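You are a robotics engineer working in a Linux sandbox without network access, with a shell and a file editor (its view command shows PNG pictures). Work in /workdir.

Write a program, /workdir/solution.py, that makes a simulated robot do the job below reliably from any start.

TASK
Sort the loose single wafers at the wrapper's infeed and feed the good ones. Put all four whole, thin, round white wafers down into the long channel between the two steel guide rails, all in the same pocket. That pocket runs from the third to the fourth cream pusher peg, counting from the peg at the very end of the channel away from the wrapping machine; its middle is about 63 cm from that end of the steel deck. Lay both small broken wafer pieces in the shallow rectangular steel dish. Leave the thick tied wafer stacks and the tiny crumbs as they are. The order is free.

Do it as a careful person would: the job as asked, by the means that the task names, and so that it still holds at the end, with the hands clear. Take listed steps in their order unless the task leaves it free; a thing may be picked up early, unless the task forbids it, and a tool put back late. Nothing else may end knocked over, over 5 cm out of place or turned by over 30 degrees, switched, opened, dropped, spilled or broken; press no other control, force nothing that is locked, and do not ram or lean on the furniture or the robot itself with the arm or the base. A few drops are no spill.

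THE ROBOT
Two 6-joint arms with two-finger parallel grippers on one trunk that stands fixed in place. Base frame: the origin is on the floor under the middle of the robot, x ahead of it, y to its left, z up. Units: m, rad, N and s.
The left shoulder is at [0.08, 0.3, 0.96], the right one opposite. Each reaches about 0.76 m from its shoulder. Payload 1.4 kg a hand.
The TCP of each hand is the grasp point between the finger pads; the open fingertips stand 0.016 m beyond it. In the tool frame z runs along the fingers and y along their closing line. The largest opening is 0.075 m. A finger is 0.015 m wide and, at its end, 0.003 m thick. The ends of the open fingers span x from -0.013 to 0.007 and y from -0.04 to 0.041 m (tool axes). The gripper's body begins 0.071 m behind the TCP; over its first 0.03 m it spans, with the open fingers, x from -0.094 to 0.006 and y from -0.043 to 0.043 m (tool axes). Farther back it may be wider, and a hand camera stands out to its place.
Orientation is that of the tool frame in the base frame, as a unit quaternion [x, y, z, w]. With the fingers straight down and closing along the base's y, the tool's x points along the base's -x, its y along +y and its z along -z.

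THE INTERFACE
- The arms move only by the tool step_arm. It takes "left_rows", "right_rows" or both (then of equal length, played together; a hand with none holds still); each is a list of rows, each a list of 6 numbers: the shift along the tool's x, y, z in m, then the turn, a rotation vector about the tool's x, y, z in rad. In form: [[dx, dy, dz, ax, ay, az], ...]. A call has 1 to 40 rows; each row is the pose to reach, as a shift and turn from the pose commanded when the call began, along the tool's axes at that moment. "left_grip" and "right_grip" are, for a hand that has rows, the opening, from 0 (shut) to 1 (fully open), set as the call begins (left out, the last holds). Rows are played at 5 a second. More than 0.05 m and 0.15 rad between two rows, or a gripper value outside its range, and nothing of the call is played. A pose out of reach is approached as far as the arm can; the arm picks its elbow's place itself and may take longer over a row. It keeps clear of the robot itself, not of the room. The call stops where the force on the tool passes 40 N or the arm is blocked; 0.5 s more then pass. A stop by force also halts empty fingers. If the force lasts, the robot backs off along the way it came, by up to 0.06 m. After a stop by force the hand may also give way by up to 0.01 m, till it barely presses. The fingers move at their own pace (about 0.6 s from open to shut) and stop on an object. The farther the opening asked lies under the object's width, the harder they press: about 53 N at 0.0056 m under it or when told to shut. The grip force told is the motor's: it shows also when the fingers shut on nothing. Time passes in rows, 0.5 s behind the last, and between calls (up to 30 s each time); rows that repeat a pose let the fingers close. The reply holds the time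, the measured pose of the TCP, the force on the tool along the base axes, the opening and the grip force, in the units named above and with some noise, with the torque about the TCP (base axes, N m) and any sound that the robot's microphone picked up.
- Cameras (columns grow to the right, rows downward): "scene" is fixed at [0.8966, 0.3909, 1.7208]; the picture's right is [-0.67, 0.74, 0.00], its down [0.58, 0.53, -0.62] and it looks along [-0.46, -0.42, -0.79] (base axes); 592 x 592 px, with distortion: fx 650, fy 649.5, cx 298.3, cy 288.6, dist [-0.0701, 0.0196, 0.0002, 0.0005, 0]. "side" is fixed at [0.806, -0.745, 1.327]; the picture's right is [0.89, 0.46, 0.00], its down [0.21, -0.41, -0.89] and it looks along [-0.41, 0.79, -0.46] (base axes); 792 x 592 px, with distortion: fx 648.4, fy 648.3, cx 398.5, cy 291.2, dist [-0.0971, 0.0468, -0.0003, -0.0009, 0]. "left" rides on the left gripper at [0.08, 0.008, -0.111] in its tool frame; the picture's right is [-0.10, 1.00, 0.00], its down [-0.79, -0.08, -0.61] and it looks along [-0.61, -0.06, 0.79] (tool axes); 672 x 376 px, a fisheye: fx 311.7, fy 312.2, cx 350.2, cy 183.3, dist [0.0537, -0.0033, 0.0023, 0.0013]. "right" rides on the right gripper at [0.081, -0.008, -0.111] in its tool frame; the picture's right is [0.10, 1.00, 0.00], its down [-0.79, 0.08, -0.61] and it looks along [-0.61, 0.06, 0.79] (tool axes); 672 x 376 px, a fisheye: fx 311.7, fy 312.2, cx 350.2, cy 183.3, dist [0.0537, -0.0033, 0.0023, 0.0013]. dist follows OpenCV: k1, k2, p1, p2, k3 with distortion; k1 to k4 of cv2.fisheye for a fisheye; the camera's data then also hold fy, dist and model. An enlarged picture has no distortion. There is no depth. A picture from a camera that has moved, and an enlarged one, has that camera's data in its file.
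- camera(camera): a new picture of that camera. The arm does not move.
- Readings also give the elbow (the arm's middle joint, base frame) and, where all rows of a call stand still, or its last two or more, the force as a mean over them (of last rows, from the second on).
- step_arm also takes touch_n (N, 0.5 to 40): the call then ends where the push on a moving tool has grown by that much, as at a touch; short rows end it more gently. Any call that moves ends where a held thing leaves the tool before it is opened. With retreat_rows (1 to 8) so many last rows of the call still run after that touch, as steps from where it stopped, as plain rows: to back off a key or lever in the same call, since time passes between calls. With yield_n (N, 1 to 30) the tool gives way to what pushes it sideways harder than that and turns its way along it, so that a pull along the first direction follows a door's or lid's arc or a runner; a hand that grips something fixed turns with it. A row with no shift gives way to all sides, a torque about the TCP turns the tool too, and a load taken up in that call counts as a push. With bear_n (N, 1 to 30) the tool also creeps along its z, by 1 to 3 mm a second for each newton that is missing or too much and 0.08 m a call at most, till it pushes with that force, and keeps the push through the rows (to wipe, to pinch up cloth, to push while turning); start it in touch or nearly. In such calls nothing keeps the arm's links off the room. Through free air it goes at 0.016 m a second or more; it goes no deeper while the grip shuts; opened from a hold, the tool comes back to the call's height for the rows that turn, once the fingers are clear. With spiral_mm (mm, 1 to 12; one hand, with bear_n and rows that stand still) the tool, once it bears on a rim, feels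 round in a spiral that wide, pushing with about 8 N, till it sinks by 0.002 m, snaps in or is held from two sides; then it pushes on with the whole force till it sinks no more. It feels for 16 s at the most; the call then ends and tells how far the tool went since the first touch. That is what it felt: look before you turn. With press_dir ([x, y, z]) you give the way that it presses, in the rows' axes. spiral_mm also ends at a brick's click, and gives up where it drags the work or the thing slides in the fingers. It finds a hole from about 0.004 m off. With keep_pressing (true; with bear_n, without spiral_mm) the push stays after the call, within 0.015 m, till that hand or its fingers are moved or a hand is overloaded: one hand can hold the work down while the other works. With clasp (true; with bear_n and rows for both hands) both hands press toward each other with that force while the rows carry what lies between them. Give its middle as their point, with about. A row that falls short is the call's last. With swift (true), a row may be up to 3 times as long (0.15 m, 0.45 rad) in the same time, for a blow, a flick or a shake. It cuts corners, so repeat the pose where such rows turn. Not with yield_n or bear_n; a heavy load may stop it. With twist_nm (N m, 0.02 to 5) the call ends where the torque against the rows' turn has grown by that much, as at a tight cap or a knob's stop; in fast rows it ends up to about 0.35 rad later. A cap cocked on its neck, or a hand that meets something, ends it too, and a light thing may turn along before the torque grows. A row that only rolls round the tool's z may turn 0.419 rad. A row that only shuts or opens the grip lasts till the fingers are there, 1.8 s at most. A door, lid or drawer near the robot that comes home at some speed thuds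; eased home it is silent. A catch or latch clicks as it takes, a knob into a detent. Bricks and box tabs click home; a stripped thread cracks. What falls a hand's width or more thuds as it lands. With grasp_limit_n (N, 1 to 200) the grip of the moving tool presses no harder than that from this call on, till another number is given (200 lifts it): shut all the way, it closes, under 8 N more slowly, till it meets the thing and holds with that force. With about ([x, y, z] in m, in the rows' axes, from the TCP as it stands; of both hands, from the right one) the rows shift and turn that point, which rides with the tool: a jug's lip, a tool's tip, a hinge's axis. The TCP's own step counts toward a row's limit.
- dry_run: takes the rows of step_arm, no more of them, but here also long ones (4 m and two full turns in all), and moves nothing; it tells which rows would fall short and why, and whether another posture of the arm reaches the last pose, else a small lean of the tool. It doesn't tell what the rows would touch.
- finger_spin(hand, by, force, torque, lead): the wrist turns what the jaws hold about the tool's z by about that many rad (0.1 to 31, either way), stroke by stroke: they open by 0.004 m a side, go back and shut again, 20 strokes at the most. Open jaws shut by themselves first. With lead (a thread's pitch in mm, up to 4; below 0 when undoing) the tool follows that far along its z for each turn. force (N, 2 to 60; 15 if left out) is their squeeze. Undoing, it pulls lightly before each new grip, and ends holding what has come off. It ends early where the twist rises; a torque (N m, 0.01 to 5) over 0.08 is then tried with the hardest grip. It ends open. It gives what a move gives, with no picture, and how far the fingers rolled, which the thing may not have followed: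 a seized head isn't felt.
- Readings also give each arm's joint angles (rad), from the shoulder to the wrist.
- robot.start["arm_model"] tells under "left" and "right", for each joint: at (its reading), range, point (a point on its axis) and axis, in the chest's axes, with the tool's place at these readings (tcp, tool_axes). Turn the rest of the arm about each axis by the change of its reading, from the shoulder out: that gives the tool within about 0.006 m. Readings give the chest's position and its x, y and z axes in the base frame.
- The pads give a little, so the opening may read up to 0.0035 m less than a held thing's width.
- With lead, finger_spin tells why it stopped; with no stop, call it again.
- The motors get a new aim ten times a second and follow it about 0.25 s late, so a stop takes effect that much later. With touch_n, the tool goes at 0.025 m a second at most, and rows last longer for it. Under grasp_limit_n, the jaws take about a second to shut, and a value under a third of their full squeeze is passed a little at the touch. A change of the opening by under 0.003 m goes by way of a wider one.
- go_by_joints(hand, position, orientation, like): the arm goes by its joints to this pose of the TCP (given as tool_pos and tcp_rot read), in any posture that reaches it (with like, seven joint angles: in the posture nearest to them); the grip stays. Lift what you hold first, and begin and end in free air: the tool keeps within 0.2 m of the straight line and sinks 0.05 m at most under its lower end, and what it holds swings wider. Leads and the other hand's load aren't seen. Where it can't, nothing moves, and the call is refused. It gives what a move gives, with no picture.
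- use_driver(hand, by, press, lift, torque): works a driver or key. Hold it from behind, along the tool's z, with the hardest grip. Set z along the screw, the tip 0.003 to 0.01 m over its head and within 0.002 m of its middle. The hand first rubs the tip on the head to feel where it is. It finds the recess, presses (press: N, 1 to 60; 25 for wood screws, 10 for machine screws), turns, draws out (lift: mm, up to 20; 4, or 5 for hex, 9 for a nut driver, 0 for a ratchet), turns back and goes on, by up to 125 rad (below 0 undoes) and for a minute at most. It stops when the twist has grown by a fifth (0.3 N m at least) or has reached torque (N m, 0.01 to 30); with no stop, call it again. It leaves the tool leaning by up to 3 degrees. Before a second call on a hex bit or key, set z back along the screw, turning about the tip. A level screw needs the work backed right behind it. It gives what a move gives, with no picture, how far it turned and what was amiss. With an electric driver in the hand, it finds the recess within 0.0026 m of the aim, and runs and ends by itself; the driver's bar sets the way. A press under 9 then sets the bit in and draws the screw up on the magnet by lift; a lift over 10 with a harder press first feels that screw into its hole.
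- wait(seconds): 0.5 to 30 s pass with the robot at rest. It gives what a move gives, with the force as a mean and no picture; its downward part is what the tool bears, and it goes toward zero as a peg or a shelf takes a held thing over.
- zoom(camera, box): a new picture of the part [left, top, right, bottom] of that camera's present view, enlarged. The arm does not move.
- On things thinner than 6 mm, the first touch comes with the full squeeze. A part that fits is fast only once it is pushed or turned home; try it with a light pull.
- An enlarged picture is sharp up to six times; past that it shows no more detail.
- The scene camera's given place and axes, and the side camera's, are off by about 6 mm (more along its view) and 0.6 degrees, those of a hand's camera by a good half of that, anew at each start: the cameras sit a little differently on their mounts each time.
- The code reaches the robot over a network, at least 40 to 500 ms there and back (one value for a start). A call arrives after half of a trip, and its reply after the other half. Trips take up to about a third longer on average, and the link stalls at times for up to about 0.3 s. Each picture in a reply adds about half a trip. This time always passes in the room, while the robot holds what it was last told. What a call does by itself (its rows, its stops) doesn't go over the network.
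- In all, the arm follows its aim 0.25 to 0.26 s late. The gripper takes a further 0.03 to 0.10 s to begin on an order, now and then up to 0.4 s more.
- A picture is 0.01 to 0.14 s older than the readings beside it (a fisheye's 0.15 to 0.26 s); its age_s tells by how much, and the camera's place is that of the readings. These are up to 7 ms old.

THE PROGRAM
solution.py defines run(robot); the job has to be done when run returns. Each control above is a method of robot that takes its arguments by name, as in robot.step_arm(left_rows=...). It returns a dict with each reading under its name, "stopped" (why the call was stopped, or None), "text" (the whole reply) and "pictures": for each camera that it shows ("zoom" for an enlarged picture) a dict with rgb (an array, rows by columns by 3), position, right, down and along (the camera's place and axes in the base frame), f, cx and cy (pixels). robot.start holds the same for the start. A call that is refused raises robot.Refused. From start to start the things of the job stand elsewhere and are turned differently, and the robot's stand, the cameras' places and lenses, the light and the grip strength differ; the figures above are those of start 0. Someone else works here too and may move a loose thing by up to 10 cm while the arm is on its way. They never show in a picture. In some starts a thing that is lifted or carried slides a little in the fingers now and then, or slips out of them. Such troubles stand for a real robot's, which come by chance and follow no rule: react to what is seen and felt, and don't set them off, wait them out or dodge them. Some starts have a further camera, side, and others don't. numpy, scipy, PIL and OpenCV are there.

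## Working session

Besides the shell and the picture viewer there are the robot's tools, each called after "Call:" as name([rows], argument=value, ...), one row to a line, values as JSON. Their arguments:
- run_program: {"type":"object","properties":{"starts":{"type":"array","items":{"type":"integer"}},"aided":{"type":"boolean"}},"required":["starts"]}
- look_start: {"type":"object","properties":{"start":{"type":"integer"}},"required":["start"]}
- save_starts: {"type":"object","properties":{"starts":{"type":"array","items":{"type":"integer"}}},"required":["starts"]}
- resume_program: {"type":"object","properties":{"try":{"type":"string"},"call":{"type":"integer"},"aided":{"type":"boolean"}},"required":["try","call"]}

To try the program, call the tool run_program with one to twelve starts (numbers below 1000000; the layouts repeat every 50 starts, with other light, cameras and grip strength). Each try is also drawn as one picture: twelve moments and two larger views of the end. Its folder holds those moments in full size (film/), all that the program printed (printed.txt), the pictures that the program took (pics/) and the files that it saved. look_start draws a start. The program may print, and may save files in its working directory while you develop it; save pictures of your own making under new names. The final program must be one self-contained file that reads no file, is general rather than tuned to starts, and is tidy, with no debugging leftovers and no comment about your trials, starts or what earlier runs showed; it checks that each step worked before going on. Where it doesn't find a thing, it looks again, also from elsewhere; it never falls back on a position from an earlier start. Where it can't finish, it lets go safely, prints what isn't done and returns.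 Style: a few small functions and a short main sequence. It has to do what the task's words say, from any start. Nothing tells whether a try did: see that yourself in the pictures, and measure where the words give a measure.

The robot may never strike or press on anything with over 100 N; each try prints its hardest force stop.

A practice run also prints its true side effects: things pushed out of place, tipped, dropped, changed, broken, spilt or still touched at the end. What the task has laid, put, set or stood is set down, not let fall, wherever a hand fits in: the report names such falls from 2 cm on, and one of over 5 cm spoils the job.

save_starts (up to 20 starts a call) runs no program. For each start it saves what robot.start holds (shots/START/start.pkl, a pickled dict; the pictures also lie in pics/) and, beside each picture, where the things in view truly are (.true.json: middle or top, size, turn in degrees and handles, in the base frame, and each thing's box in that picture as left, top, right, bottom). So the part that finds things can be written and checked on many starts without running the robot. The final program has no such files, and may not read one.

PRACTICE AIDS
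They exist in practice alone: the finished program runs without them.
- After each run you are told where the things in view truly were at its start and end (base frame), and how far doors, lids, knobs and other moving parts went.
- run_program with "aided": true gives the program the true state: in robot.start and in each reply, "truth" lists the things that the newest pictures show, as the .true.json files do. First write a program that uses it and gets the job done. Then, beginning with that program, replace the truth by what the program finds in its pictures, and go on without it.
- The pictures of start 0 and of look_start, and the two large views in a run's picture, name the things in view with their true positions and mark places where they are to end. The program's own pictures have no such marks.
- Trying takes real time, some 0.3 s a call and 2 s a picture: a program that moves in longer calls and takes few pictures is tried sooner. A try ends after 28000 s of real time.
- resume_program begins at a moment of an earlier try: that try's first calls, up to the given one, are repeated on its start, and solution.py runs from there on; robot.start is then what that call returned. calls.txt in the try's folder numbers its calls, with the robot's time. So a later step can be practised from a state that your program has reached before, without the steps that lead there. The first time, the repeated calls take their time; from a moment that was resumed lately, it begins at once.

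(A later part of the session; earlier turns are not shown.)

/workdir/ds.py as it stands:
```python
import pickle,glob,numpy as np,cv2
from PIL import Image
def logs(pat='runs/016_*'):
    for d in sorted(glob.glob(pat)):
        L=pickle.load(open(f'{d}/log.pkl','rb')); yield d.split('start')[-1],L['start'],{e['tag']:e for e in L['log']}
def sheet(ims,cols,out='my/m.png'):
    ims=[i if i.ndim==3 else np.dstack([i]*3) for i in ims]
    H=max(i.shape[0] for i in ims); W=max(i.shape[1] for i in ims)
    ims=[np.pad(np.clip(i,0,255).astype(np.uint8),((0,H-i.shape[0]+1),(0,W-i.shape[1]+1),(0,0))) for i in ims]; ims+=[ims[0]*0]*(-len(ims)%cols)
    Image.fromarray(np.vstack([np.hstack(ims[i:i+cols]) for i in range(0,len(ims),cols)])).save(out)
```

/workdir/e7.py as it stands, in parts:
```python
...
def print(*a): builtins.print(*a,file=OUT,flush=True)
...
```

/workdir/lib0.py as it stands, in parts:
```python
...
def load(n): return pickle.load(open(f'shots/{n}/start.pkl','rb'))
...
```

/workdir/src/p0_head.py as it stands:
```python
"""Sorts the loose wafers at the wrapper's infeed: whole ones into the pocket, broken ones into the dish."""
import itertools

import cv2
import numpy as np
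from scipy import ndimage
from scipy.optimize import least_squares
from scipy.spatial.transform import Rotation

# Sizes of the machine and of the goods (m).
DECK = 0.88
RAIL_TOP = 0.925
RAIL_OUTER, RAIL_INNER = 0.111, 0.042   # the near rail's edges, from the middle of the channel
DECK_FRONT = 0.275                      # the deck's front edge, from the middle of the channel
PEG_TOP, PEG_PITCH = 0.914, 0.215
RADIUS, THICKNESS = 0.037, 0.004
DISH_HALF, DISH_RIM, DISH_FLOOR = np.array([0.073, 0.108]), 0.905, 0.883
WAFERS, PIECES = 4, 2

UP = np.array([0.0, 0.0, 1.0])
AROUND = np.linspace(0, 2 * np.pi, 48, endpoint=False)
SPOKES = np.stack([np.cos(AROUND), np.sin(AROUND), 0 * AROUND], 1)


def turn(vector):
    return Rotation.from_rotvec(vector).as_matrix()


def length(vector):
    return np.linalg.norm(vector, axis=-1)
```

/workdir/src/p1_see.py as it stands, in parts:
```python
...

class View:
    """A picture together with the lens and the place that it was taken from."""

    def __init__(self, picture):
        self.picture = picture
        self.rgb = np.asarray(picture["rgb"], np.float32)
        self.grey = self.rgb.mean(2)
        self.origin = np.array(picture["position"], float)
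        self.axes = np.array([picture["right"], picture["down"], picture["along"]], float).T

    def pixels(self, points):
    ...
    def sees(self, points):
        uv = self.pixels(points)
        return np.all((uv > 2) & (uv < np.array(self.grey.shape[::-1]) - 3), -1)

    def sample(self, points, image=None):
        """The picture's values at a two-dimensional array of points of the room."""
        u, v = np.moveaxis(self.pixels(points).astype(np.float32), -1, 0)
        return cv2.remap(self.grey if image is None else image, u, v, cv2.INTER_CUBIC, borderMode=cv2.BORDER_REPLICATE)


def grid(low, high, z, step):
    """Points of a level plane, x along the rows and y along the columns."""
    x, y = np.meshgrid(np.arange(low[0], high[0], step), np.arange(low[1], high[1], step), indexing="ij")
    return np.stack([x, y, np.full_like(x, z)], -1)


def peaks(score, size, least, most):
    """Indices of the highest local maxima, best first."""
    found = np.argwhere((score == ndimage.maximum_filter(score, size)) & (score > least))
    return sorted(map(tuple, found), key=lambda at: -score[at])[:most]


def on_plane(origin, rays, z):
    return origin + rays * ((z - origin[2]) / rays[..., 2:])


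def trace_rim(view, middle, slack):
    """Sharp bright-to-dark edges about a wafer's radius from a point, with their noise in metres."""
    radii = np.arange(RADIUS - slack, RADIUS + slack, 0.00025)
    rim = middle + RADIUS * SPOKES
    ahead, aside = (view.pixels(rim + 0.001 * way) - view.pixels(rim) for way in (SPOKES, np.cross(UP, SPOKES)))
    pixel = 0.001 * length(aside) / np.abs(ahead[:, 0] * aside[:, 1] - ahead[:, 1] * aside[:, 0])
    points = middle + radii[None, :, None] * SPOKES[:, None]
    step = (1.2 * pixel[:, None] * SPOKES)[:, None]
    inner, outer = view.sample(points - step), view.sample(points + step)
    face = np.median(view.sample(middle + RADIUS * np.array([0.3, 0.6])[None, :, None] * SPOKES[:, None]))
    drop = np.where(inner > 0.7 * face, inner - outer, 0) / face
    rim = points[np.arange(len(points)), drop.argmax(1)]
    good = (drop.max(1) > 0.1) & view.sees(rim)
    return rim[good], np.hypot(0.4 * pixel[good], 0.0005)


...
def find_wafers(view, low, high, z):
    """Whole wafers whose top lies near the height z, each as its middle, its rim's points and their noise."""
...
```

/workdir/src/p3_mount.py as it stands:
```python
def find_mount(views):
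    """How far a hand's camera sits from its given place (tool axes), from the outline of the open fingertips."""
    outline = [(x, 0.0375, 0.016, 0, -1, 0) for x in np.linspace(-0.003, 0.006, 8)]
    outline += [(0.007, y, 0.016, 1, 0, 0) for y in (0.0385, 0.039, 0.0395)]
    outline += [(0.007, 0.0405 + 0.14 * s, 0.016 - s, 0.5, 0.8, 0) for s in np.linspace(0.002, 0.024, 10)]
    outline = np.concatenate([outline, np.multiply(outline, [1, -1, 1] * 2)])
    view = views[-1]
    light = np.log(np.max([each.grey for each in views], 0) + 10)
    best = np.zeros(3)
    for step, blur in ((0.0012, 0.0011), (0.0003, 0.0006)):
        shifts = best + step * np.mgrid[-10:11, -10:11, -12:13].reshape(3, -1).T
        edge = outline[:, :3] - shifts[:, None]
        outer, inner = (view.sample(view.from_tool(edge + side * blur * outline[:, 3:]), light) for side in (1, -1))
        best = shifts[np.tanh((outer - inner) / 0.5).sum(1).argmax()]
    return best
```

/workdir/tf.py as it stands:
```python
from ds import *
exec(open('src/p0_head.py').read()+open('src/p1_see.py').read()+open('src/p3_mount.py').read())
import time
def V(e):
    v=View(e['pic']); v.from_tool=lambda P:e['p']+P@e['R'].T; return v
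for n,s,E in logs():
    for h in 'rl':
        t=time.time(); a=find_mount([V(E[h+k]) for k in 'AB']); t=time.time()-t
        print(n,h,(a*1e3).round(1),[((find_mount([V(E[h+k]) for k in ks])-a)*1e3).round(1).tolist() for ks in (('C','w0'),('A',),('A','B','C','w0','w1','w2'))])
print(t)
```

```bash
cd /workdir; sed -i 's/light = np.log(np.max(\[each.grey for each in views\], 0) + 10)/light = np.mean([np.log(each.grey + 10) for each in views], 0)/' src/p3_mount.py; python3 tf.py | awk '{print}' | cut -c1-100 | head -4
cat > src/p4_things.py <<'E'
def find_pieces(view, low, high, z):
    """Broken pieces: plain white convex patches of a fitting size with a sharp edge all round, best first."""
    step = 0.0007
    points = grid(low, high, z, step)
    grey = view.sample(points) * view.sees(points)
    found = []
    for level in np.arange(90, 250, 8):
        for contour in cv2.findContours((grey > level).astype(np.uint8), cv2.RETR_LIST, cv2.CHAIN_APPROX_NONE)[0]:
            area = cv2.contourArea(contour)
            if not 0.0005 < area * step ** 2 < 0.0016 or area < 0.88 * cv2.contourArea(cv2.convexHull(contour)):
                continue
            outline = points[contour[:, 0, 1], contour[:, 0, 0]]
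            middle = outline.mean(0)
            uv = view.pixels(outline)
            normal = (np.roll(uv, 4, 0) - np.roll(uv, -4, 0))[:, ::-1] * [1, -1]
            normal *= np.sign(np.sum(normal * (uv - uv.mean(0)))) / (length(normal)[:, None] + 1e-9)
            across = (uv[:, None] + np.array([-1.5, 1.5, 4])[:, None] * normal[:, None]).astype(np.float32)
            inner, outer, beyond = cv2.remap(view.grey, across, None, cv2.INTER_LINEAR).T
            face = view.sample(middle + np.array([0.2, 0.4, 0.6])[:, None, None] * (outline - middle))
            white = np.median(face)
            sharp = np.percentile((inner - outer) - np.maximum(outer - beyond, 0), 25) / white
            rough = np.percentile(np.abs(face - white), 90) / white
            if length(outline - middle).max() < 0.04:
                found.append((sharp, middle, outline, rough, white, area * step ** 2))
    found.sort(key=lambda piece: -piece[0])
    return [piece for i, piece in enumerate(found) if all(length(piece[1] - other[1]) > 0.018 for other in found[:i])]


def find_dish(view, low, high):
    """Middle, yaw and clearness of the dish: the rectangle whose four sides best follow edges in the picture."""
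    step = 0.002
    best = (None, 0, 0)
    for yaw in np.radians(np.arange(-30, 31, 2)):
        middle = np.append(np.add(low, high) / 2, 0)
        reach = np.subtract(high, low) / 2 + 0.13
        points = middle + grid(-reach, reach, DISH_RIM, step) @ turn(yaw * UP).T
        light = np.log(view.sample(points) + 20)
        rows, columns = np.round(DISH_HALF / step).astype(int)
        sides = []
        for axis, (away, along) in enumerate(((rows, columns), (columns, rows))):
            line = light - np.maximum(np.roll(light, 2, axis), np.roll(light, -2, axis))
            line = ndimage.maximum_filter1d(np.tanh(line / 0.15), 3, axis) * view.sees(points)
            line = ndimage.uniform_filter1d(line, 2 * along - 14, 1 - axis)
            sides += [np.roll(line, away, axis), np.roll(line, -away, axis)]
        score = np.sort(sides, 0)[:3].mean(0) * np.all((points[..., :2] > low) & (points[..., :2] < high), -1)
        if score.max() > best[2]:
            best = (points.reshape(-1, 3)[score.argmax()], yaw, score.max())
    return best


E
cat > tq.py <<'E'
from ds import *
import time
exec(open('src/p0_head.py').read()+open('src/p1_see.py').read()+open('src/p4_things.py').read())
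GT=pickle.load(open('gt.pkl','rb'))
def gtview(n,e):
    v=View(e['pic']); v.origin,Q=GT[n,e['tag']]; v.axes=Q@v.axes; return v
good=[];bad=[];miss={}
for n,s,E in logs():
    pk=np.array([t for t in s['truth'] if t['name']=='tail feed pocket'][0]['top'])
    P=[np.array(t['centre']) for t in s['truth'] if t['name']=='broken wafer']
    d=[t for t in s['truth'] if t['name']=='wafer dish'][0]
    o=[]
    for tag in ('rA','rC','lA','lB','lw0','lw1','lw2','scene','side'):
        v=gtview(n,E[tag]) if tag in E else View(s['pictures'][tag])
        F=find_pieces(v,(pk[0]-0.29,pk[1]-0.45),(pk[0]-0.1,pk[1]+0.6),.884); hit=0
        for f in F:
            if min(length(f[1]-p) for p in P)<0.025: good.append((f[0],f[3],f[4],f[5]*1e6,tag)); hit+=f[0]>0.05
            else: bad.append((round(f[0],2),round(f[3],2),int(f[4]),int(f[5]*1e6),n,tag,(f[1]-pk)[:2].round(2).tolist()))
        miss[tag]=miss.get(tag,0)+2-hit
        if tag in('lA','lB','scene','side'):
            t=time.time(); m,yaw,sc=find_dish(v,(pk[0]-0.27,pk[1]+0.1),(pk[0]-0.15,pk[1]+0.6)); t=time.time()-t
            o.append(f"{tag} {((m-d['top'])[:2]*1e3).round()} {(np.degrees(yaw)-d['yaw'])%180-90:.0f} {sc:.2f}")
    print(n,' | '.join(o),round(t,2))
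print(miss)
for tag in miss:
    g=np.array([x[:4] for x in good if x[4]==tag]); print(tag,np.percentile(g,[0,10,50,100],axis=0).T.round(2).tolist())
for b in sorted(bad)[::-1][:14]: print(*b)
E
python3 tq.py
```

```text
102 r [ 5.1  0.9 -2.4] [[0.0, 0.3, 0.3], [-0.3, 0.3, 1.2], [0.0, 0.0, 0.3]]
102 l [-5.1 -0.9  4.8] [[0.0, 0.0, 0.3], [0.0, 0.3, 0.0], [-2.4, -0.6, -1.8]]
105 r [-3.3 -1.2  4.2] [[0.3, 0.3, -0.3], [0.3, 0.3, -0.3], [0.3, 0.0, 0.0]]
105 l [ 3.3  2.4 -1.5] [[0.0, 0.0, 0.0], [0.3, 0.6, -0.6], [-0.3, 0.0, 0.0]]
102 lA [ 2. -5.] -1 0.87 | lB [-2. -3.] 1 0.70 | scene [ -0. -29.] -1 0.68 | side [-2. -3.] -1 0.88 0.62
105 lA [-1.  1.] -2 0.68 | lB [1. 1.] 0 0.84 | scene [ 17. -27.] 0 0.70 | side [-1. -5.] 0 0.45 0.67
107 lA [3. 1.] 0 0.48 | lB [-1.  1.] 0 0.93 | scene [ 6. 19.] 0 0.51 | side [-0.  3.] 0 0.57 0.63
24 lA [ 1. -1.] -1 0.62 | lB [-2.  3.] 1 0.71 | scene [-13.  11.] 1 0.71 | side [-10.  30.] -1 0.28 0.59
29 lA [ 0. -2.] 0 0.86 | lB [0. 0.] 0 0.70 | scene [-13.   3.] 2 0.22 | side [10. -7.] 0 0.57 0.6
58 lA [-25.   7.] 5 0.19 | lB [-2.  5.] -1 0.92 | scene [ 6. -7.] -1 0.73 | side [ 20. -45.] 1 0.35 0.58
60 lA [-1.  2.] -2 0.73 | lB [-1.  3.] 0 0.65 | scene [-2. -2.] 0 0.76 | side [8. 8.] 0 0.44 0.62
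64 lA [-0. -1.] -2 0.78 | lB [-3.  2.] 0 0.81 | scene [8. 7.] 2 0.73 | side [11.  0.] 0 0.37 0.61
70 lA [-1.  3.] -2 0.76 | lB [-1. -1.] 2 0.79 | scene [17. -1.] 0 0.79 | side [-15.  23.] 0 0.23 0.56
73 lA [0. 3.] 0 0.49 | lB [0. 3.] 0 0.65 | scene [-22.   3.] 0 0.24 | side [4. 1.] 2 0.74 0.63
{'rA': np.int64(14), 'rC': np.int64(3), 'lA': np.int64(3), 'lB': np.int64(0), 'lw0': np.int64(0), 'lw1': np.int64(4), 'lw2': np.int64(10), 'scene': np.int64(10), 'side': np.int64(1)}
rA [[0.03, 0.17, 0.44, 0.56], [0.0, 0.01, 0.01, 0.01], [219.43, 222.36, 228.12, 243.52], [809.23, 817.32, 834.72, 1048.6]]
rC [[0.07, 0.3, 0.51, 0.65], [0.0, 0.01, 0.01, 0.08], [172.11, 204.94, 221.6, 254.69], [770.52, 795.76, 984.65, 1559.18]]
lA [[0.04, 0.25, 0.5, 0.56], [0.0, 0.0, 0.01, 0.01], [231.51, 233.85, 251.95, 254.92], [792.33, 807.86, 878.08, 1123.08]]
lB [[0.36, 0.42, 0.53, 0.59], [0.0, 0.0, 0.01, 0.01], [222.52, 225.09, 242.31, 254.91], [780.57, 828.25, 970.57, 1106.91]]
lw0 [[0.33, 0.35, 0.44, 0.58], [0.0, 0.0, 0.01, 0.02], [193.32, 195.93, 231.69, 254.91], [785.47, 806.22, 935.29, 1126.51]]
lw1 [[0.06, 0.22, 0.36, 0.52], [0.0, 0.0, 0.01, 0.04], [190.52, 199.62, 247.12, 254.92], [501.02, 789.27, 841.82, 1244.84]]
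lw2 [[-1.0, 0.02, 0.18, 0.6], [0.0, 0.0, 0.02, 0.17], [205.52, 223.33, 241.32, 254.82], [911.16, 928.45, 1068.45, 1545.22]]
scene [[0.29, 0.34, 0.46, 0.61], [0.01, 0.01, 0.02, 0.03], [209.43, 215.89, 223.0, 247.99], [743.33, 775.74, 902.7, 1138.76]]
side [[0.36, 0.4, 0.57, 0.66], [0.01, 0.01, 0.02, 0.04], [182.89, 193.93, 209.83, 242.65], [694.82, 812.42, 902.58, 1156.89]]
0.56 0.06 196 1100 70 side [-0.2, 0.21]
0.49 0.01 247 787 105 scene [-0.21, 0.08]
0.48 0.13 246 609 105 lw0 [-0.18, 0.46]
0.38 0.02 222 995 105 scene [-0.2, 0.17]
0.37 0.07 222 610 29 rA [-0.18, 0.44]
0.32 0.01 255 614 70 lw1 [-0.14, 0.3]
0.25 0.05 112 1437 64 side [-0.24, -0.17]
0.24 0.1 239 523 107 rC [-0.16, 0.55]
0.2 0.0 254 605 70 scene [-0.16, 0.2]
0.17 0.07 193 774 24 lB [-0.18, -0.37]
0.17 0.0 254 967 29 scene [-0.25, 0.18]
0.15 0.05 246 529 73 rC [-0.19, 0.45]
0.15 0.0 248 743 60 rC [-0.27, 0.18]
0.14 0.38 95 1314 64 scene [-0.13, -0.43]
```

```bash
cd /workdir
python3 - <<'E'
s=open('src/p1_see.py').read()
s=s.replace('''class View:
    """A picture together with the lens and the place that it was taken from."""
''','''class View:
    """A picture together with its lens and the place that it was taken from."""
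''')
s=s.replace('''def grid(low''','''class HandView(View):
    """A hand camera's picture, whose place can be corrected for the arm's error."""

    def __init__(self, picture, tcp, tool):
        super().__init__(picture)
        self.tcp, self.tool, self.given = tcp, tool, (self.origin, self.axes)

    def correct(self, error, mount):
        lean = turn(self.tool @ error[3:])
        self.origin = self.tcp + error[:3] + lean @ (self.given[0] + self.tool @ mount - self.tcp)
        self.axes = lean @ self.given[1]
        return self

    def rays(self, points):
        return (points - self.origin) @ self.axes

    def land(self, rays, z):
        """Where rays, in the camera's axes, meet the height z."""
        rays = rays @ self.axes.T
        return self.origin + rays * ((z - self.origin[2]) / rays[..., 2:])


def grid(low''',1)
i=s.index('def on_plane'); j=s.index('def trace_rim')
s=s[:i]+s[j:]
open('src/p1_see.py','w').write(s)
s=open('src/p3_mount.py').read()
s=s.replace("view = views[-1]\n","view = views[-1].correct(np.zeros(6), np.zeros(3))\n")
s=s.replace("view.sample(view.from_tool(edge + side * blur * outline[:, 3:]), light) for side in (1, -1))","view.sample(view.tcp + (edge + side * blur * outline[:, 3:]) @ view.tool.T, light)\n                        for side in (1, -1))")
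open('src/p3_mount.py','w').write(s)
s=open('src/p4_things.py').read()
s=s.replace("0.0005 < area * step ** 2 < 0.0016","0.0006 < area * step ** 2 < 0.0014")
s=s.replace('''            if length(outline - middle).max() < 0.04:
                found.append((sharp, middle, outline, rough, white, area * step ** 2))
''','''            if sharp > 0.2 and rough < 0.05 and length(outline - middle).max() < 0.04:
                found.append((sharp, middle, outline))
''')
s=s.replace("return [piece for i, piece in enumerate(found)","return [piece[1:] for i, piece in enumerate(found)")
open('src/p4_things.py','w').write(s)
E
cat > src/p2_pegs.py <<'E'
def find_pegs(view, low, high):
    """Tops of the first four pusher pegs: cream spots in a row, a pitch apart, from the channel's end on."""
    points = grid(low, high, PEG_TOP, 0.002)
    red, green, blue = np.moveaxis(view.sample(points, view.rgb), -1, 0)
    spot = ndimage.gaussian_filter(1.5 * (red + green) - 2 * blue, 1.3) * view.sees(points)
    beside = ndimage.maximum_filter(spot, (3, 17))
    spot = spot - np.maximum(np.roll(beside, 15, 1), np.roll(beside, -15, 1))
    spots = [(points[at] + [*(0.002 * apex(spot, at)), 0], spot[at]) for at in peaks(spot, 9, 15, 40)]
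    rows = []
    for (second, clear), (fourth, also) in itertools.permutations(spots, 2):
        pitch = (fourth - second) / 2
        if abs(pitch[1] - PEG_PITCH) < 0.015 and abs(pitch[0]) < 0.025:
            # The first peg is still rising out of the slot, so it shows a little nearer.
            firsts = [each for each in spots if length(each[0] - second + pitch + [0.01, -0.01, 0]) < 0.016]
            thirds = [each for each in spots if length(each[0] - second - pitch) < 0.005]
            if firsts and thirds:
                strength = np.prod([firsts[0][1], clear, thirds[0][1], also])
                rows.append((strength, np.array([firsts[0][0], second, thirds[0][0], fourth])))
    for _, pegs in sorted(rows, key=lambda row: -row[0]):
        if abs(length(pegs[2:].mean(0) - channel_end(view, pegs)) - POCKET_FROM_END) < 0.09:
            return pegs
    return None


def channel_end(view, pegs):
    """Where the lengthwise edges of the rails cease, along the row of pegs and away from the machine."""
    along = (pegs[1] - pegs[3]) / length(pegs[1] - pegs[3])
    line = pegs[3] + np.arange(0, 1.1, 0.005)[:, None] * along
    points = line[:, None] + np.arange(-0.07, 0.07, 0.002)[:, None] * np.cross(along, UP)
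    light = ndimage.gaussian_filter(np.log(view.sample(points) + 10), (3, 0.7))
    edges = np.abs(np.diff(light, axis=1)).mean(1)
    plain = (edges < 0.3 * np.median(edges[:90])) & view.sees(line)
    return line[plain.argmax()]


E
python3 - <<'E'
s=open('/workdir/src/p1_see.py').read()
s=s.replace('''def trace_rim''','''def apex(score, at):
    """Where a peak lies between the cells of its grid."""
    around = np.pad(score, 1, "edge")[at[0]:at[0] + 3, at[1]:at[1] + 3]
    return np.array([(c - a) / (2 * (2 * b - a - c) + 1e-6) for a, b, c in (around[:, 1], around[1])])


def trace_rim''',1)
open('/workdir/src/p1_see.py','w').write(s)
s=open('/workdir/src/p0_head.py').read()
s=s.replace("RADIUS, THICK","POCKET_FROM_END = 0.63\nRADIUS, THICK")
open('/workdir/src/p0_head.py','w').write(s)
E
cat > src/p5_fit.py <<'E'
def fit_error(arm, wafers, known=(), pegs=None):
    """Adjusts the arm's error until the wafers' rims are level circles of the right size at their known places,
    and the pegs stand a pitch apart along y. Wafers come as (view, middle, rim, noise), pegs as (view, tops)."""
    rims = [(view, view.rays(rim), 2 * noise, middle[2]) for view, middle, rim, noise in wafers]
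    peg_rays = pegs[0].rays(pegs[1][1:]) if pegs else None
    views = {wafer[0] for wafer in wafers} | ({pegs[0]} if pegs else set())

    def misfit(values):
        error, middles = values[:6], values[6:].reshape(-1, 2)
        for view in views:
            view.correct(error, arm.mount)
        terms = [(error - arm.prior) / arm.doubt]
        for (view, rays, noise, z), middle in zip(rims, middles):
            terms.append((length(view.land(rays, z)[:, :2] - middle) - RADIUS) / noise)
        for index, place in known:
            off = (middles[index] - place[:2]) / 0.0012
            terms.append(off * np.sqrt(4 * np.log1p(off @ off / 4) / (off @ off + 1e-9)))
        if pegs:
            tops = pegs[0].land(peg_rays, PEG_TOP)[:, :2] - np.outer(range(3), [0, PEG_PITCH])
            terms.append((tops - tops.mean(0)).ravel() / 0.001)
        return np.concatenate(terms)

    values = least_squares(misfit, np.concatenate([arm.error] + [wafer[1][:2] for wafer in wafers]), x_scale=0.01).x
    misfit(values)
    arm.error = values[:6]
    middles = [np.append(middle, rim[3]) for middle, rim in zip(values[6:].reshape(-1, 2), rims)]
    return middles, pegs[0].land(peg_rays, PEG_TOP) if pegs else None


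E
cat > ts.py <<'E'
from ds import *
exec(''.join(open(f).read() for f in sorted(glob.glob('src/p[0-5]*.py'))))
GT=pickle.load(open('gt.pkl','rb'))
class A: pass
def HV(e): return HandView(e['pic'],e['p'],e['R'])
FIRST=np.array([.008]*3+[.06]*3); LATER=np.array([.003,.003,.004]+[.012]*3)
def look(a,v,known,lo,hi,gate):
    a.prior=a.error.copy(); v.correct(a.error,a.mount)
    for it in range(3):
        F=find_wafers(v,lo,hi,.884)
        F=[f for f in F if np.percentile(f[2],90)<0.002]
        K=[(i,k) for i,f in enumerate(F) for k in known if length(k-f[0])<gate]
        M,_=fit_error(a,[(v,*f) for f in F],K)
    a.doubt=LATER
    return M
def cmp(n,e,v,off):
    o,Q=GT[n,e['tag']]; ax=Q@v.given[1]
    tipc=(e['p']+e['R']@[.007,0,.016]-v.given[0]-e['R']@a.mount)@v.given[1]
    d=(v.origin+v.axes@tipc-off)-(o+ax@tipc)
    return f"{e['tag']} {(d*1e3).round().astype(int)} {np.degrees(Rotation.from_matrix(v.axes@ax.T).as_rotvec()).round(1)}"
for n,s,E in logs():
    pk=np.array([t for t in s['truth'] if t['name']=='tail feed pocket'][0]['top']); x0=s['right_tool_pos'][0]
    W=[np.array(t['centre'])+[0,0,.002] for t in s['truth'] if t['name']=='single sago wafer']
    a=A(); a.error=np.zeros(6); a.doubt=FIRST; va,vb=HV(E['rA']),HV(E['rB']); a.mount=find_mount([va,vb])
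    lo,hi=(x0+0.03,-0.5),(x0+0.26,0.3)
    M=look(a,va,[],lo,hi,0); vb.correct(a.error,a.mount)
    x=np.median([m[0] for m in M])
    pegs=find_pegs(vb,(x+0.08,-0.9),(x+0.32,0.3))
    if pegs is None: print(n,'NO PEGS',len(M)); continue
    end=length(pegs[2:].mean(0)-channel_end(vb,pegs))
    a.prior=np.zeros(6); a.doubt=FIRST
    M,P=fit_error(a,[(va,*f) for f in find_wafers(va,lo,hi,.884)],(),(vb,pegs)); a.doubt=LATER
    pocket=P.mean(0)+[0,PEG_PITCH/2,0]; off=(pocket-pk)*[1,1,0]
    print(n,'end %.3f'%end,'pocket err',(off[:2]*1e3).round(1),'wafers rel',[((m-off-min(W,key=lambda w:length(w-m)))[:2]*1e3).round().astype(int).tolist() for m in M],cmp(n,E['rA'],va,off))
    lo,hi=(pocket[0]-.28,pocket[1]-.45),(pocket[0]-.14,pocket[1]+.3)
    o=[]
    for tag in ('rw0','rw2','rw3'):
        v=HV(E[tag]); m=look(a,v,M,lo,hi,.04); o.append(f'{len(m)} '+cmp(n,E[tag],v,off))
    a=A(); a.error=np.zeros(6); a.doubt=FIRST; a.mount=find_mount([HV(E['lA']),HV(E['lB'])])
    for tag in ('lA','lw0','lw2'):
        v=HV(E[tag]); m=look(a,v,M,lo,hi,.04); o.append(f'{len(m)} '+cmp(n,E[tag],v,off))
    print('    ',' | '.join(o))
E
python3 ts.py
```

```text
102 end 0.568 pocket err [ 3.5 -8.5] wafers rel [[-7, 11], [-4, 11], [-3, 11], [-6, 11]] rA [-8 12  1] [ 0.  -0.5 -0.9]
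     3 rw0 [-6 12  0] [-0.2 -0.5 -0.8] | 4 rw2 [-5 11  0] [ 0.2 -0.4 -0.8] | 3 rw3 [-3 10 -1] [ 0.1 -0.7 -0.8] | 4 lA [-1 15  1] [-0.1  0.2 -0.7] | 3 lw0 [-1 11  1] [ 0.3 -0.1 -0.8] | 4 lw2 [-3 11  1] [ 0.2 -0.1 -0.7]
105 end 0.581 pocket err [ 4.4 -4.7] wafers rel [[-5, 9], [-6, 9], [-8, 9], [-3, 9]] rA [-5  7 -2] [ 0.7  0.3 -0.4]
     4 rw0 [-6 11  0] [-0.1  0.3 -0.8] | 4 rw2 [-5  9  0] [ 0.1  0.2 -0.8] | 3 rw3 [-4  9  0] [ 0.2  0.1 -0.7] | 4 lA [-3 12 -2] [-0.2 -0.4 -1. ] | 3 lw0 [ 0  8 -1] [ 0.  -0.5 -1. ] | 4 lw2 [-1  9 -1] [ 0.  -0.3 -1.1]
107 end 0.561 pocket err [ 2.9 -1.6] wafers rel [[-4, -3], [-4, -3], [-4, -3], [-4, -3]] rA [-6 -1  0] [-0.3 -0.3 -0.2]
     3 rw0 [-4 -2  1] [-0.2 -0.5 -0.1] | 4 rw2 [-4 -3  0] [-0.1 -0.5 -0. ] | 3 rw3 [-5 -3  0] [-0.1 -0.7  0. ] | 4 lA [-8 -3 -3] [-0.2 -0.9  0.2] | 3 lw0 [-7 -4  1] [ 0.2 -1.   0.2] | 4 lw2 [-6 -3  0] [ 0.3 -1.   0.4]
24 NO PEGS 5
29 end 0.568 pocket err [ 4.4 -5.8] wafers rel [[-4, 7], [-2, 8], [-3, 7], [-2, 8]] rA [-6  9  1] [ 0.1 -0.5 -0.6]
     3 rw0 [-4  8  0] [-0.2 -0.2 -0.6] | 5 rw2 [-4  7  2] [ 0.3  0.3 -0.3] | 3 rw3 [-3  7  0] [ 0.1 -0.3 -0.3] | 5 lA [-21   7  25] [ 2.8 -0.5  1.4] | 3 lw0 [-13   6   4] [ 0.9 -1.   1.8] | 4 lw2 [-6  6  0] [ 0.4 -0.8  1. ]
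58 NO PEGS 5
60 end 0.593 pocket err [ 7.9 -2.1] wafers rel [[-8, 1], [-8, 0], [-8, 1], [-8, 0]] rA [-10   2   4] [-0.5  0.4 -0.5]
     4 rw0 [-10   0   1] [-0.2  0.  -0.4] | 5 rw2 [-8  0  0] [ 0.1 -0.5 -0.2] | 3 rw3 [-8  1  0] [-0.1 -0.1 -0.2] | 4 lA [-8  1 -2] [-0.2 -0.3 -0.2] | 3 lw0 [-6 -2  0] [ 0.2 -0.5 -0.3] | 4 lw2 [-7 -1 -1] [ 0.1 -0.2 -0.1]
64 end 0.555 pocket err [ 3.4 -2.4] wafers rel [[-5, -1], [-5, -1], [-5, -1], [-5, -1]] rA [-6  0  0] [-0.2 -0.2 -0.3]
     4 rw0 [-6  0  1] [-0.2 -0.2 -0.3] | 4 rw2 [-6 -1  1] [0.2 0.1 0. ] | 3 rw3 [-5 -1  0] [-0.1 -0.2 -0.1] | 4 lA [-7  0 -3] [-0.1 -1.  -0.2] | 3 lw0 [-5 -4  0] [ 0.2 -1.  -0.1] | 4 lw2 [-6 -1  0] [ 0.1 -0.8  0. ]
70 end 0.559 pocket err [-0.4 -1.8] wafers rel [[2, 3], [2, 3], [2, 3], [2, 3]] rA [-4  2 -1] [ 0.1 -1.1  0.1]
     3 rw0 [2 4 1] [-0.4 -0.6 -0. ] | 4 rw2 [ 2  3 -1] [-0.  -0.6  0.1] | 3 rw3 [ 1  2 -1] [-0.1 -0.7 -0. ] | 4 lA [ 0  2 -3] [-0.2 -0.7  0.1] | 3 lw0 [0 1 0] [ 0.1 -0.9  0. ] | 4 lw2 [ 2  1 -1] [ 0.2 -0.7  0.2]
73 end 0.577 pocket err [ 3.9 -4.1] wafers rel [[-4, 4], [-5, 4], [-4, 4], [-6, 3]] rA [-7  4  1] [-0.1 -0.1 -0.4]
     4 rw0 [-6  5  1] [-0.3 -0.  -0.5] | 4 rw2 [-5  4  0] [-0.  -0.2 -0.5] | 3 rw3 [-4  4  1] [-0.1  0.  -0.5] | 5 lA [  8   9 -11] [-1.8  0.6 -1.7] | 3 lw0 [ 4  2 -2] [-0.1  0.1 -1.8] | 4 lw2 [-1  2 -2] [-0.  -0.3 -0.9]
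```

```bash
cd /workdir; ls; ls src
```

```text
base.py
cam.py
ds.py
e1.py
e2.py
e3.py
e4.py
e5.py
e6.py
e7.py
fitcam.py
gt.pkl
k2.py
kin.py
lib0.py
lm.py
mdl.py
mont.py
my
pics
reach.py
runs
shots
solution.py
src
start0
t1.py
t2.py
t3.py
t4.py
t5.py
tf.py
tp.py
tq.py
ts.py
tw.py
tw2.py
p0_head.py
p1_see.py
p2_pegs.py
p3_mount.py
p4_things.py
p5_fit.py
```

```bash
cd /workdir; for f in src/p0_head.py src/p1_see.py src/p2_pegs.py; do echo "#### $f"; cat $f; done
```

```text
#### src/p0_head.py
"""Sorts the loose wafers at the wrapper's infeed: whole ones into the pocket, broken ones into the dish."""
import itertools

import cv2
import numpy as np
from scipy import ndimage
from scipy.optimize import least_squares
from scipy.spatial.transform import Rotation

# Sizes of the machine and of the goods (m).
DECK = 0.88
RAIL_TOP = 0.925
RAIL_OUTER, RAIL_INNER = 0.111, 0.042   # the near rail's edges, from the middle of the channel
DECK_FRONT = 0.275                      # the deck's front edge, from the middle of the channel
PEG_TOP, PEG_PITCH = 0.914, 0.215
POCKET_FROM_END = 0.63
RADIUS, THICKNESS = 0.037, 0.004
DISH_HALF, DISH_RIM, DISH_FLOOR = np.array([0.073, 0.108]), 0.905, 0.883
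WAFERS, PIECES = 4, 2

UP = np.array([0.0, 0.0, 1.0])
AROUND = np.linspace(0, 2 * np.pi, 48, endpoint=False)
SPOKES = np.stack([np.cos(AROUND), np.sin(AROUND), 0 * AROUND], 1)


def turn(vector):
    return Rotation.from_rotvec(vector).as_matrix()


def length(vector):
    return np.linalg.norm(vector, axis=-1)


#### src/p1_see.py
# ---------------------------------------------------------------- seeing

class View:
    """A picture together with its lens and the place that it was taken from."""

    def __init__(self, picture):
        self.picture = picture
        self.rgb = np.asarray(picture["rgb"], np.float32)
        self.grey = self.rgb.mean(2)
        self.origin = np.array(picture["position"], float)
        self.axes = np.array([picture["right"], picture["down"], picture["along"]], float).T

    def pixels(self, points):
        lens = self.picture
        x, y, z = np.moveaxis((points - self.origin) @ self.axes, -1, 0)
        off, z = np.hypot(x, y) + 1e-9, np.maximum(z, 1e-3)
        if lens.get("model") == "fisheye":
            angle = np.arctan2(off, z)
            scale = angle * np.polyval([*lens["dist"][::-1], 1], angle ** 2) / off
        else:
            k1, k2 = lens.get("dist", (0, 0))[:2]
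            scale = np.polyval([k2, k1, 1], np.minimum(off / z, 1.2) ** 2) / z
        return np.stack([lens["f"] * scale * x + lens["cx"], lens.get("fy", lens["f"]) * scale * y + lens["cy"]], -1)

    def sees(self, points):
        uv = self.pixels(points)
        return np.all((uv > 2) & (uv < np.array(self.grey.shape[::-1]) - 3), -1)

    def sample(self, points, image=None):
        """The picture's values at a two-dimensional array of points of the room."""
        u, v = np.moveaxis(self.pixels(points).astype(np.float32), -1, 0)
        return cv2.remap(self.grey if image is None else image, u, v, cv2.INTER_CUBIC, borderMode=cv2.BORDER_REPLICATE)


class HandView(View):
    """A hand camera's picture, whose place can be corrected for the arm's error."""

    def __init__(self, picture, tcp, tool):
        super().__init__(picture)
        self.tcp, self.tool, self.given = tcp, tool, (self.origin, self.axes)

    def correct(self, error, mount):
        lean = turn(self.tool @ error[3:])
        self.origin = self.tcp + error[:3] + lean @ (self.given[0] + self.tool @ mount - self.tcp)
        self.axes = lean @ self.given[1]
        return self

    def rays(self, points):
        return (points - self.origin) @ self.axes

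    def land(self, rays, z):
        """Where rays, in the camera's axes, meet the height z."""
        rays = rays @ self.axes.T
        return self.origin + rays * ((z - self.origin[2]) / rays[..., 2:])


def grid(low, high, z, step):
    """Points of a level plane, x along the rows and y along the columns."""
    x, y = np.meshgrid(np.arange(low[0], high[0], step), np.arange(low[1], high[1], step), indexing="ij")
    return np.stack([x, y, np.full_like(x, z)], -1)


def peaks(score, size, least, most):
    """Indices of the highest local maxima, best first."""
    found = np.argwhere((score == ndimage.maximum_filter(score, size)) & (score > least))
    return sorted(map(tuple, found), key=lambda at: -score[at])[:most]


def apex(score, at):
    """Where a peak lies between the cells of its grid."""
    around = np.pad(score, 1, "edge")[at[0]:at[0] + 3, at[1]:at[1] + 3]
    return np.array([(c - a) / (2 * (2 * b - a - c) + 1e-6) for a, b, c in (around[:, 1], around[1])])


def trace_rim(view, middle, slack):
    """Sharp bright-to-dark edges about a wafer's radius from a point, with their noise in metres."""
    radii = np.arange(RADIUS - slack, RADIUS + slack, 0.00025)
    rim = middle + RADIUS * SPOKES
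    ahead, aside = (view.pixels(rim + 0.001 * way) - view.pixels(rim) for way in (SPOKES, np.cross(UP, SPOKES)))
    pixel = 0.001 * length(aside) / np.abs(ahead[:, 0] * aside[:, 1] - ahead[:, 1] * aside[:, 0])
    points = middle + radii[None, :, None] * SPOKES[:, None]
    step = (1.2 * pixel[:, None] * SPOKES)[:, None]
    inner, outer = view.sample(points - step), view.sample(points + step)
    face = np.median(view.sample(middle + RADIUS * np.array([0.3, 0.6])[None, :, None] * SPOKES[:, None]))
    drop = np.where(inner > 0.7 * face, inner - outer, 0) / face
    rim = points[np.arange(len(points)), drop.argmax(1)]
    good = (drop.max(1) > 0.1) & view.sees(rim)
    return rim[good], np.hypot(0.4 * pixel[good], 0.0005)


def fit_ellipse(rim, noise, middle):
    """Middle of a slightly warped circle through the rim's points, and which points lie on it."""
    angle = np.arctan2(*(rim - middle)[:, 1::-1].T)
    terms = np.stack([np.cos(angle), np.sin(angle), np.ones_like(angle), np.cos(2 * angle), np.sin(2 * angle)], 1)
    misfit, weight = length(rim - middle) - RADIUS, np.ones(len(rim))
    for _ in range(12):
        shape = np.linalg.solve(terms.T * weight @ terms + np.diag([0.01, 0.01, 0.1, 0.1, 0.1]), terms.T * weight @ misfit)
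        error = (misfit - terms @ shape) / noise
        weight = 1 / (1 + (error / 1.5) ** 2)
    return middle + [*shape[:2], 0], np.abs(error) < 2.5


def find_wafers(view, low, high, z):
    """Whole wafers whose top lies near the height z, each as its middle, its rim's points and their noise."""
    points = grid(np.subtract(low, 0.05), np.add(high, 0.05), z, 0.002)
    slope = np.gradient(ndimage.gaussian_filter(view.sample(points), 1.2))
    slope = slope * view.sees(points) / (np.hypot(*slope) + 4)
    offset = np.mgrid[-25:26, -25:26] * 0.002
    radius = np.hypot(*offset) + 1e-9
    ring = np.exp(-0.5 * ((radius - RADIUS) / 0.0035) ** 2)
    score = -sum(cv2.filter2D(s, -1, o / radius * ring / ring.sum()) for s, o in zip(slope, offset))
    found = []
    for at in peaks(score, 15, 0.15, 10):
        middle = points[at]
        for slack in (0.012, 0.008):
            rim, noise = trace_rim(view, middle, slack)
            middle, good = fit_ellipse(rim, noise, middle)
        inside = np.all((middle[:2] > low) & (middle[:2] < high))
        if inside and good.sum() >= 27 and all(length(middle - other[0]) > 0.02 for other in found):
            found.append((middle, rim[good], noise[good]))
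    return found


#### src/p2_pegs.py
def find_pegs(view, low, high):
    """Tops of the first four pusher pegs: cream spots in a row, a pitch apart, from the channel's end on."""
    points = grid(low, high, PEG_TOP, 0.002)
    red, green, blue = np.moveaxis(view.sample(points, view.rgb), -1, 0)
    spot = ndimage.gaussian_filter(1.5 * (red + green) - 2 * blue, 1.3) * view.sees(points)
    beside = ndimage.maximum_filter(spot, (3, 17))
    spot = spot - np.maximum(np.roll(beside, 15, 1), np.roll(beside, -15, 1))
    spots = [(points[at] + [*(0.002 * apex(spot, at)), 0], spot[at]) for at in peaks(spot, 9, 15, 40)]
    rows = []
    for (second, clear), (fourth, also) in itertools.permutations(spots, 2):
        pitch = (fourth - second) / 2
        if abs(pitch[1] - PEG_PITCH) < 0.015 and abs(pitch[0]) < 0.025:
            # The first peg is still rising out of the slot, so it shows a little nearer.
            firsts = [each for each in spots if length(each[0] - second + pitch + [0.01, -0.01, 0]) < 0.016]
            thirds = [each for each in spots if length(each[0] - second - pitch) < 0.005]
            if firsts and thirds:
                strength = np.prod([firsts[0][1], clear, thirds[0][1], also])
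                rows.append((strength, np.array([firsts[0][0], second, thirds[0][0], fourth])))
    for _, pegs in sorted(rows, key=lambda row: -row[0]):
        if abs(length(pegs[2:].mean(0) - channel_end(view, pegs)) - POCKET_FROM_END) < 0.09:
            return pegs
    return None


def channel_end(view, pegs):
    """Where the lengthwise edges of the rails cease, along the row of pegs and away from the machine."""
    along = (pegs[1] - pegs[3]) / length(pegs[1] - pegs[3])
    line = pegs[3] + np.arange(0, 1.1, 0.005)[:, None] * along
    points = line[:, None] + np.arange(-0.07, 0.07, 0.002)[:, None] * np.cross(along, UP)
    light = ndimage.gaussian_filter(np.log(view.sample(points) + 10), (3, 0.7))
    edges = np.abs(np.diff(light, axis=1)).mean(1)
    plain = (edges < 0.3 * np.median(edges[:90])) & view.sees(line)
    return line[plain.argmax()]
```

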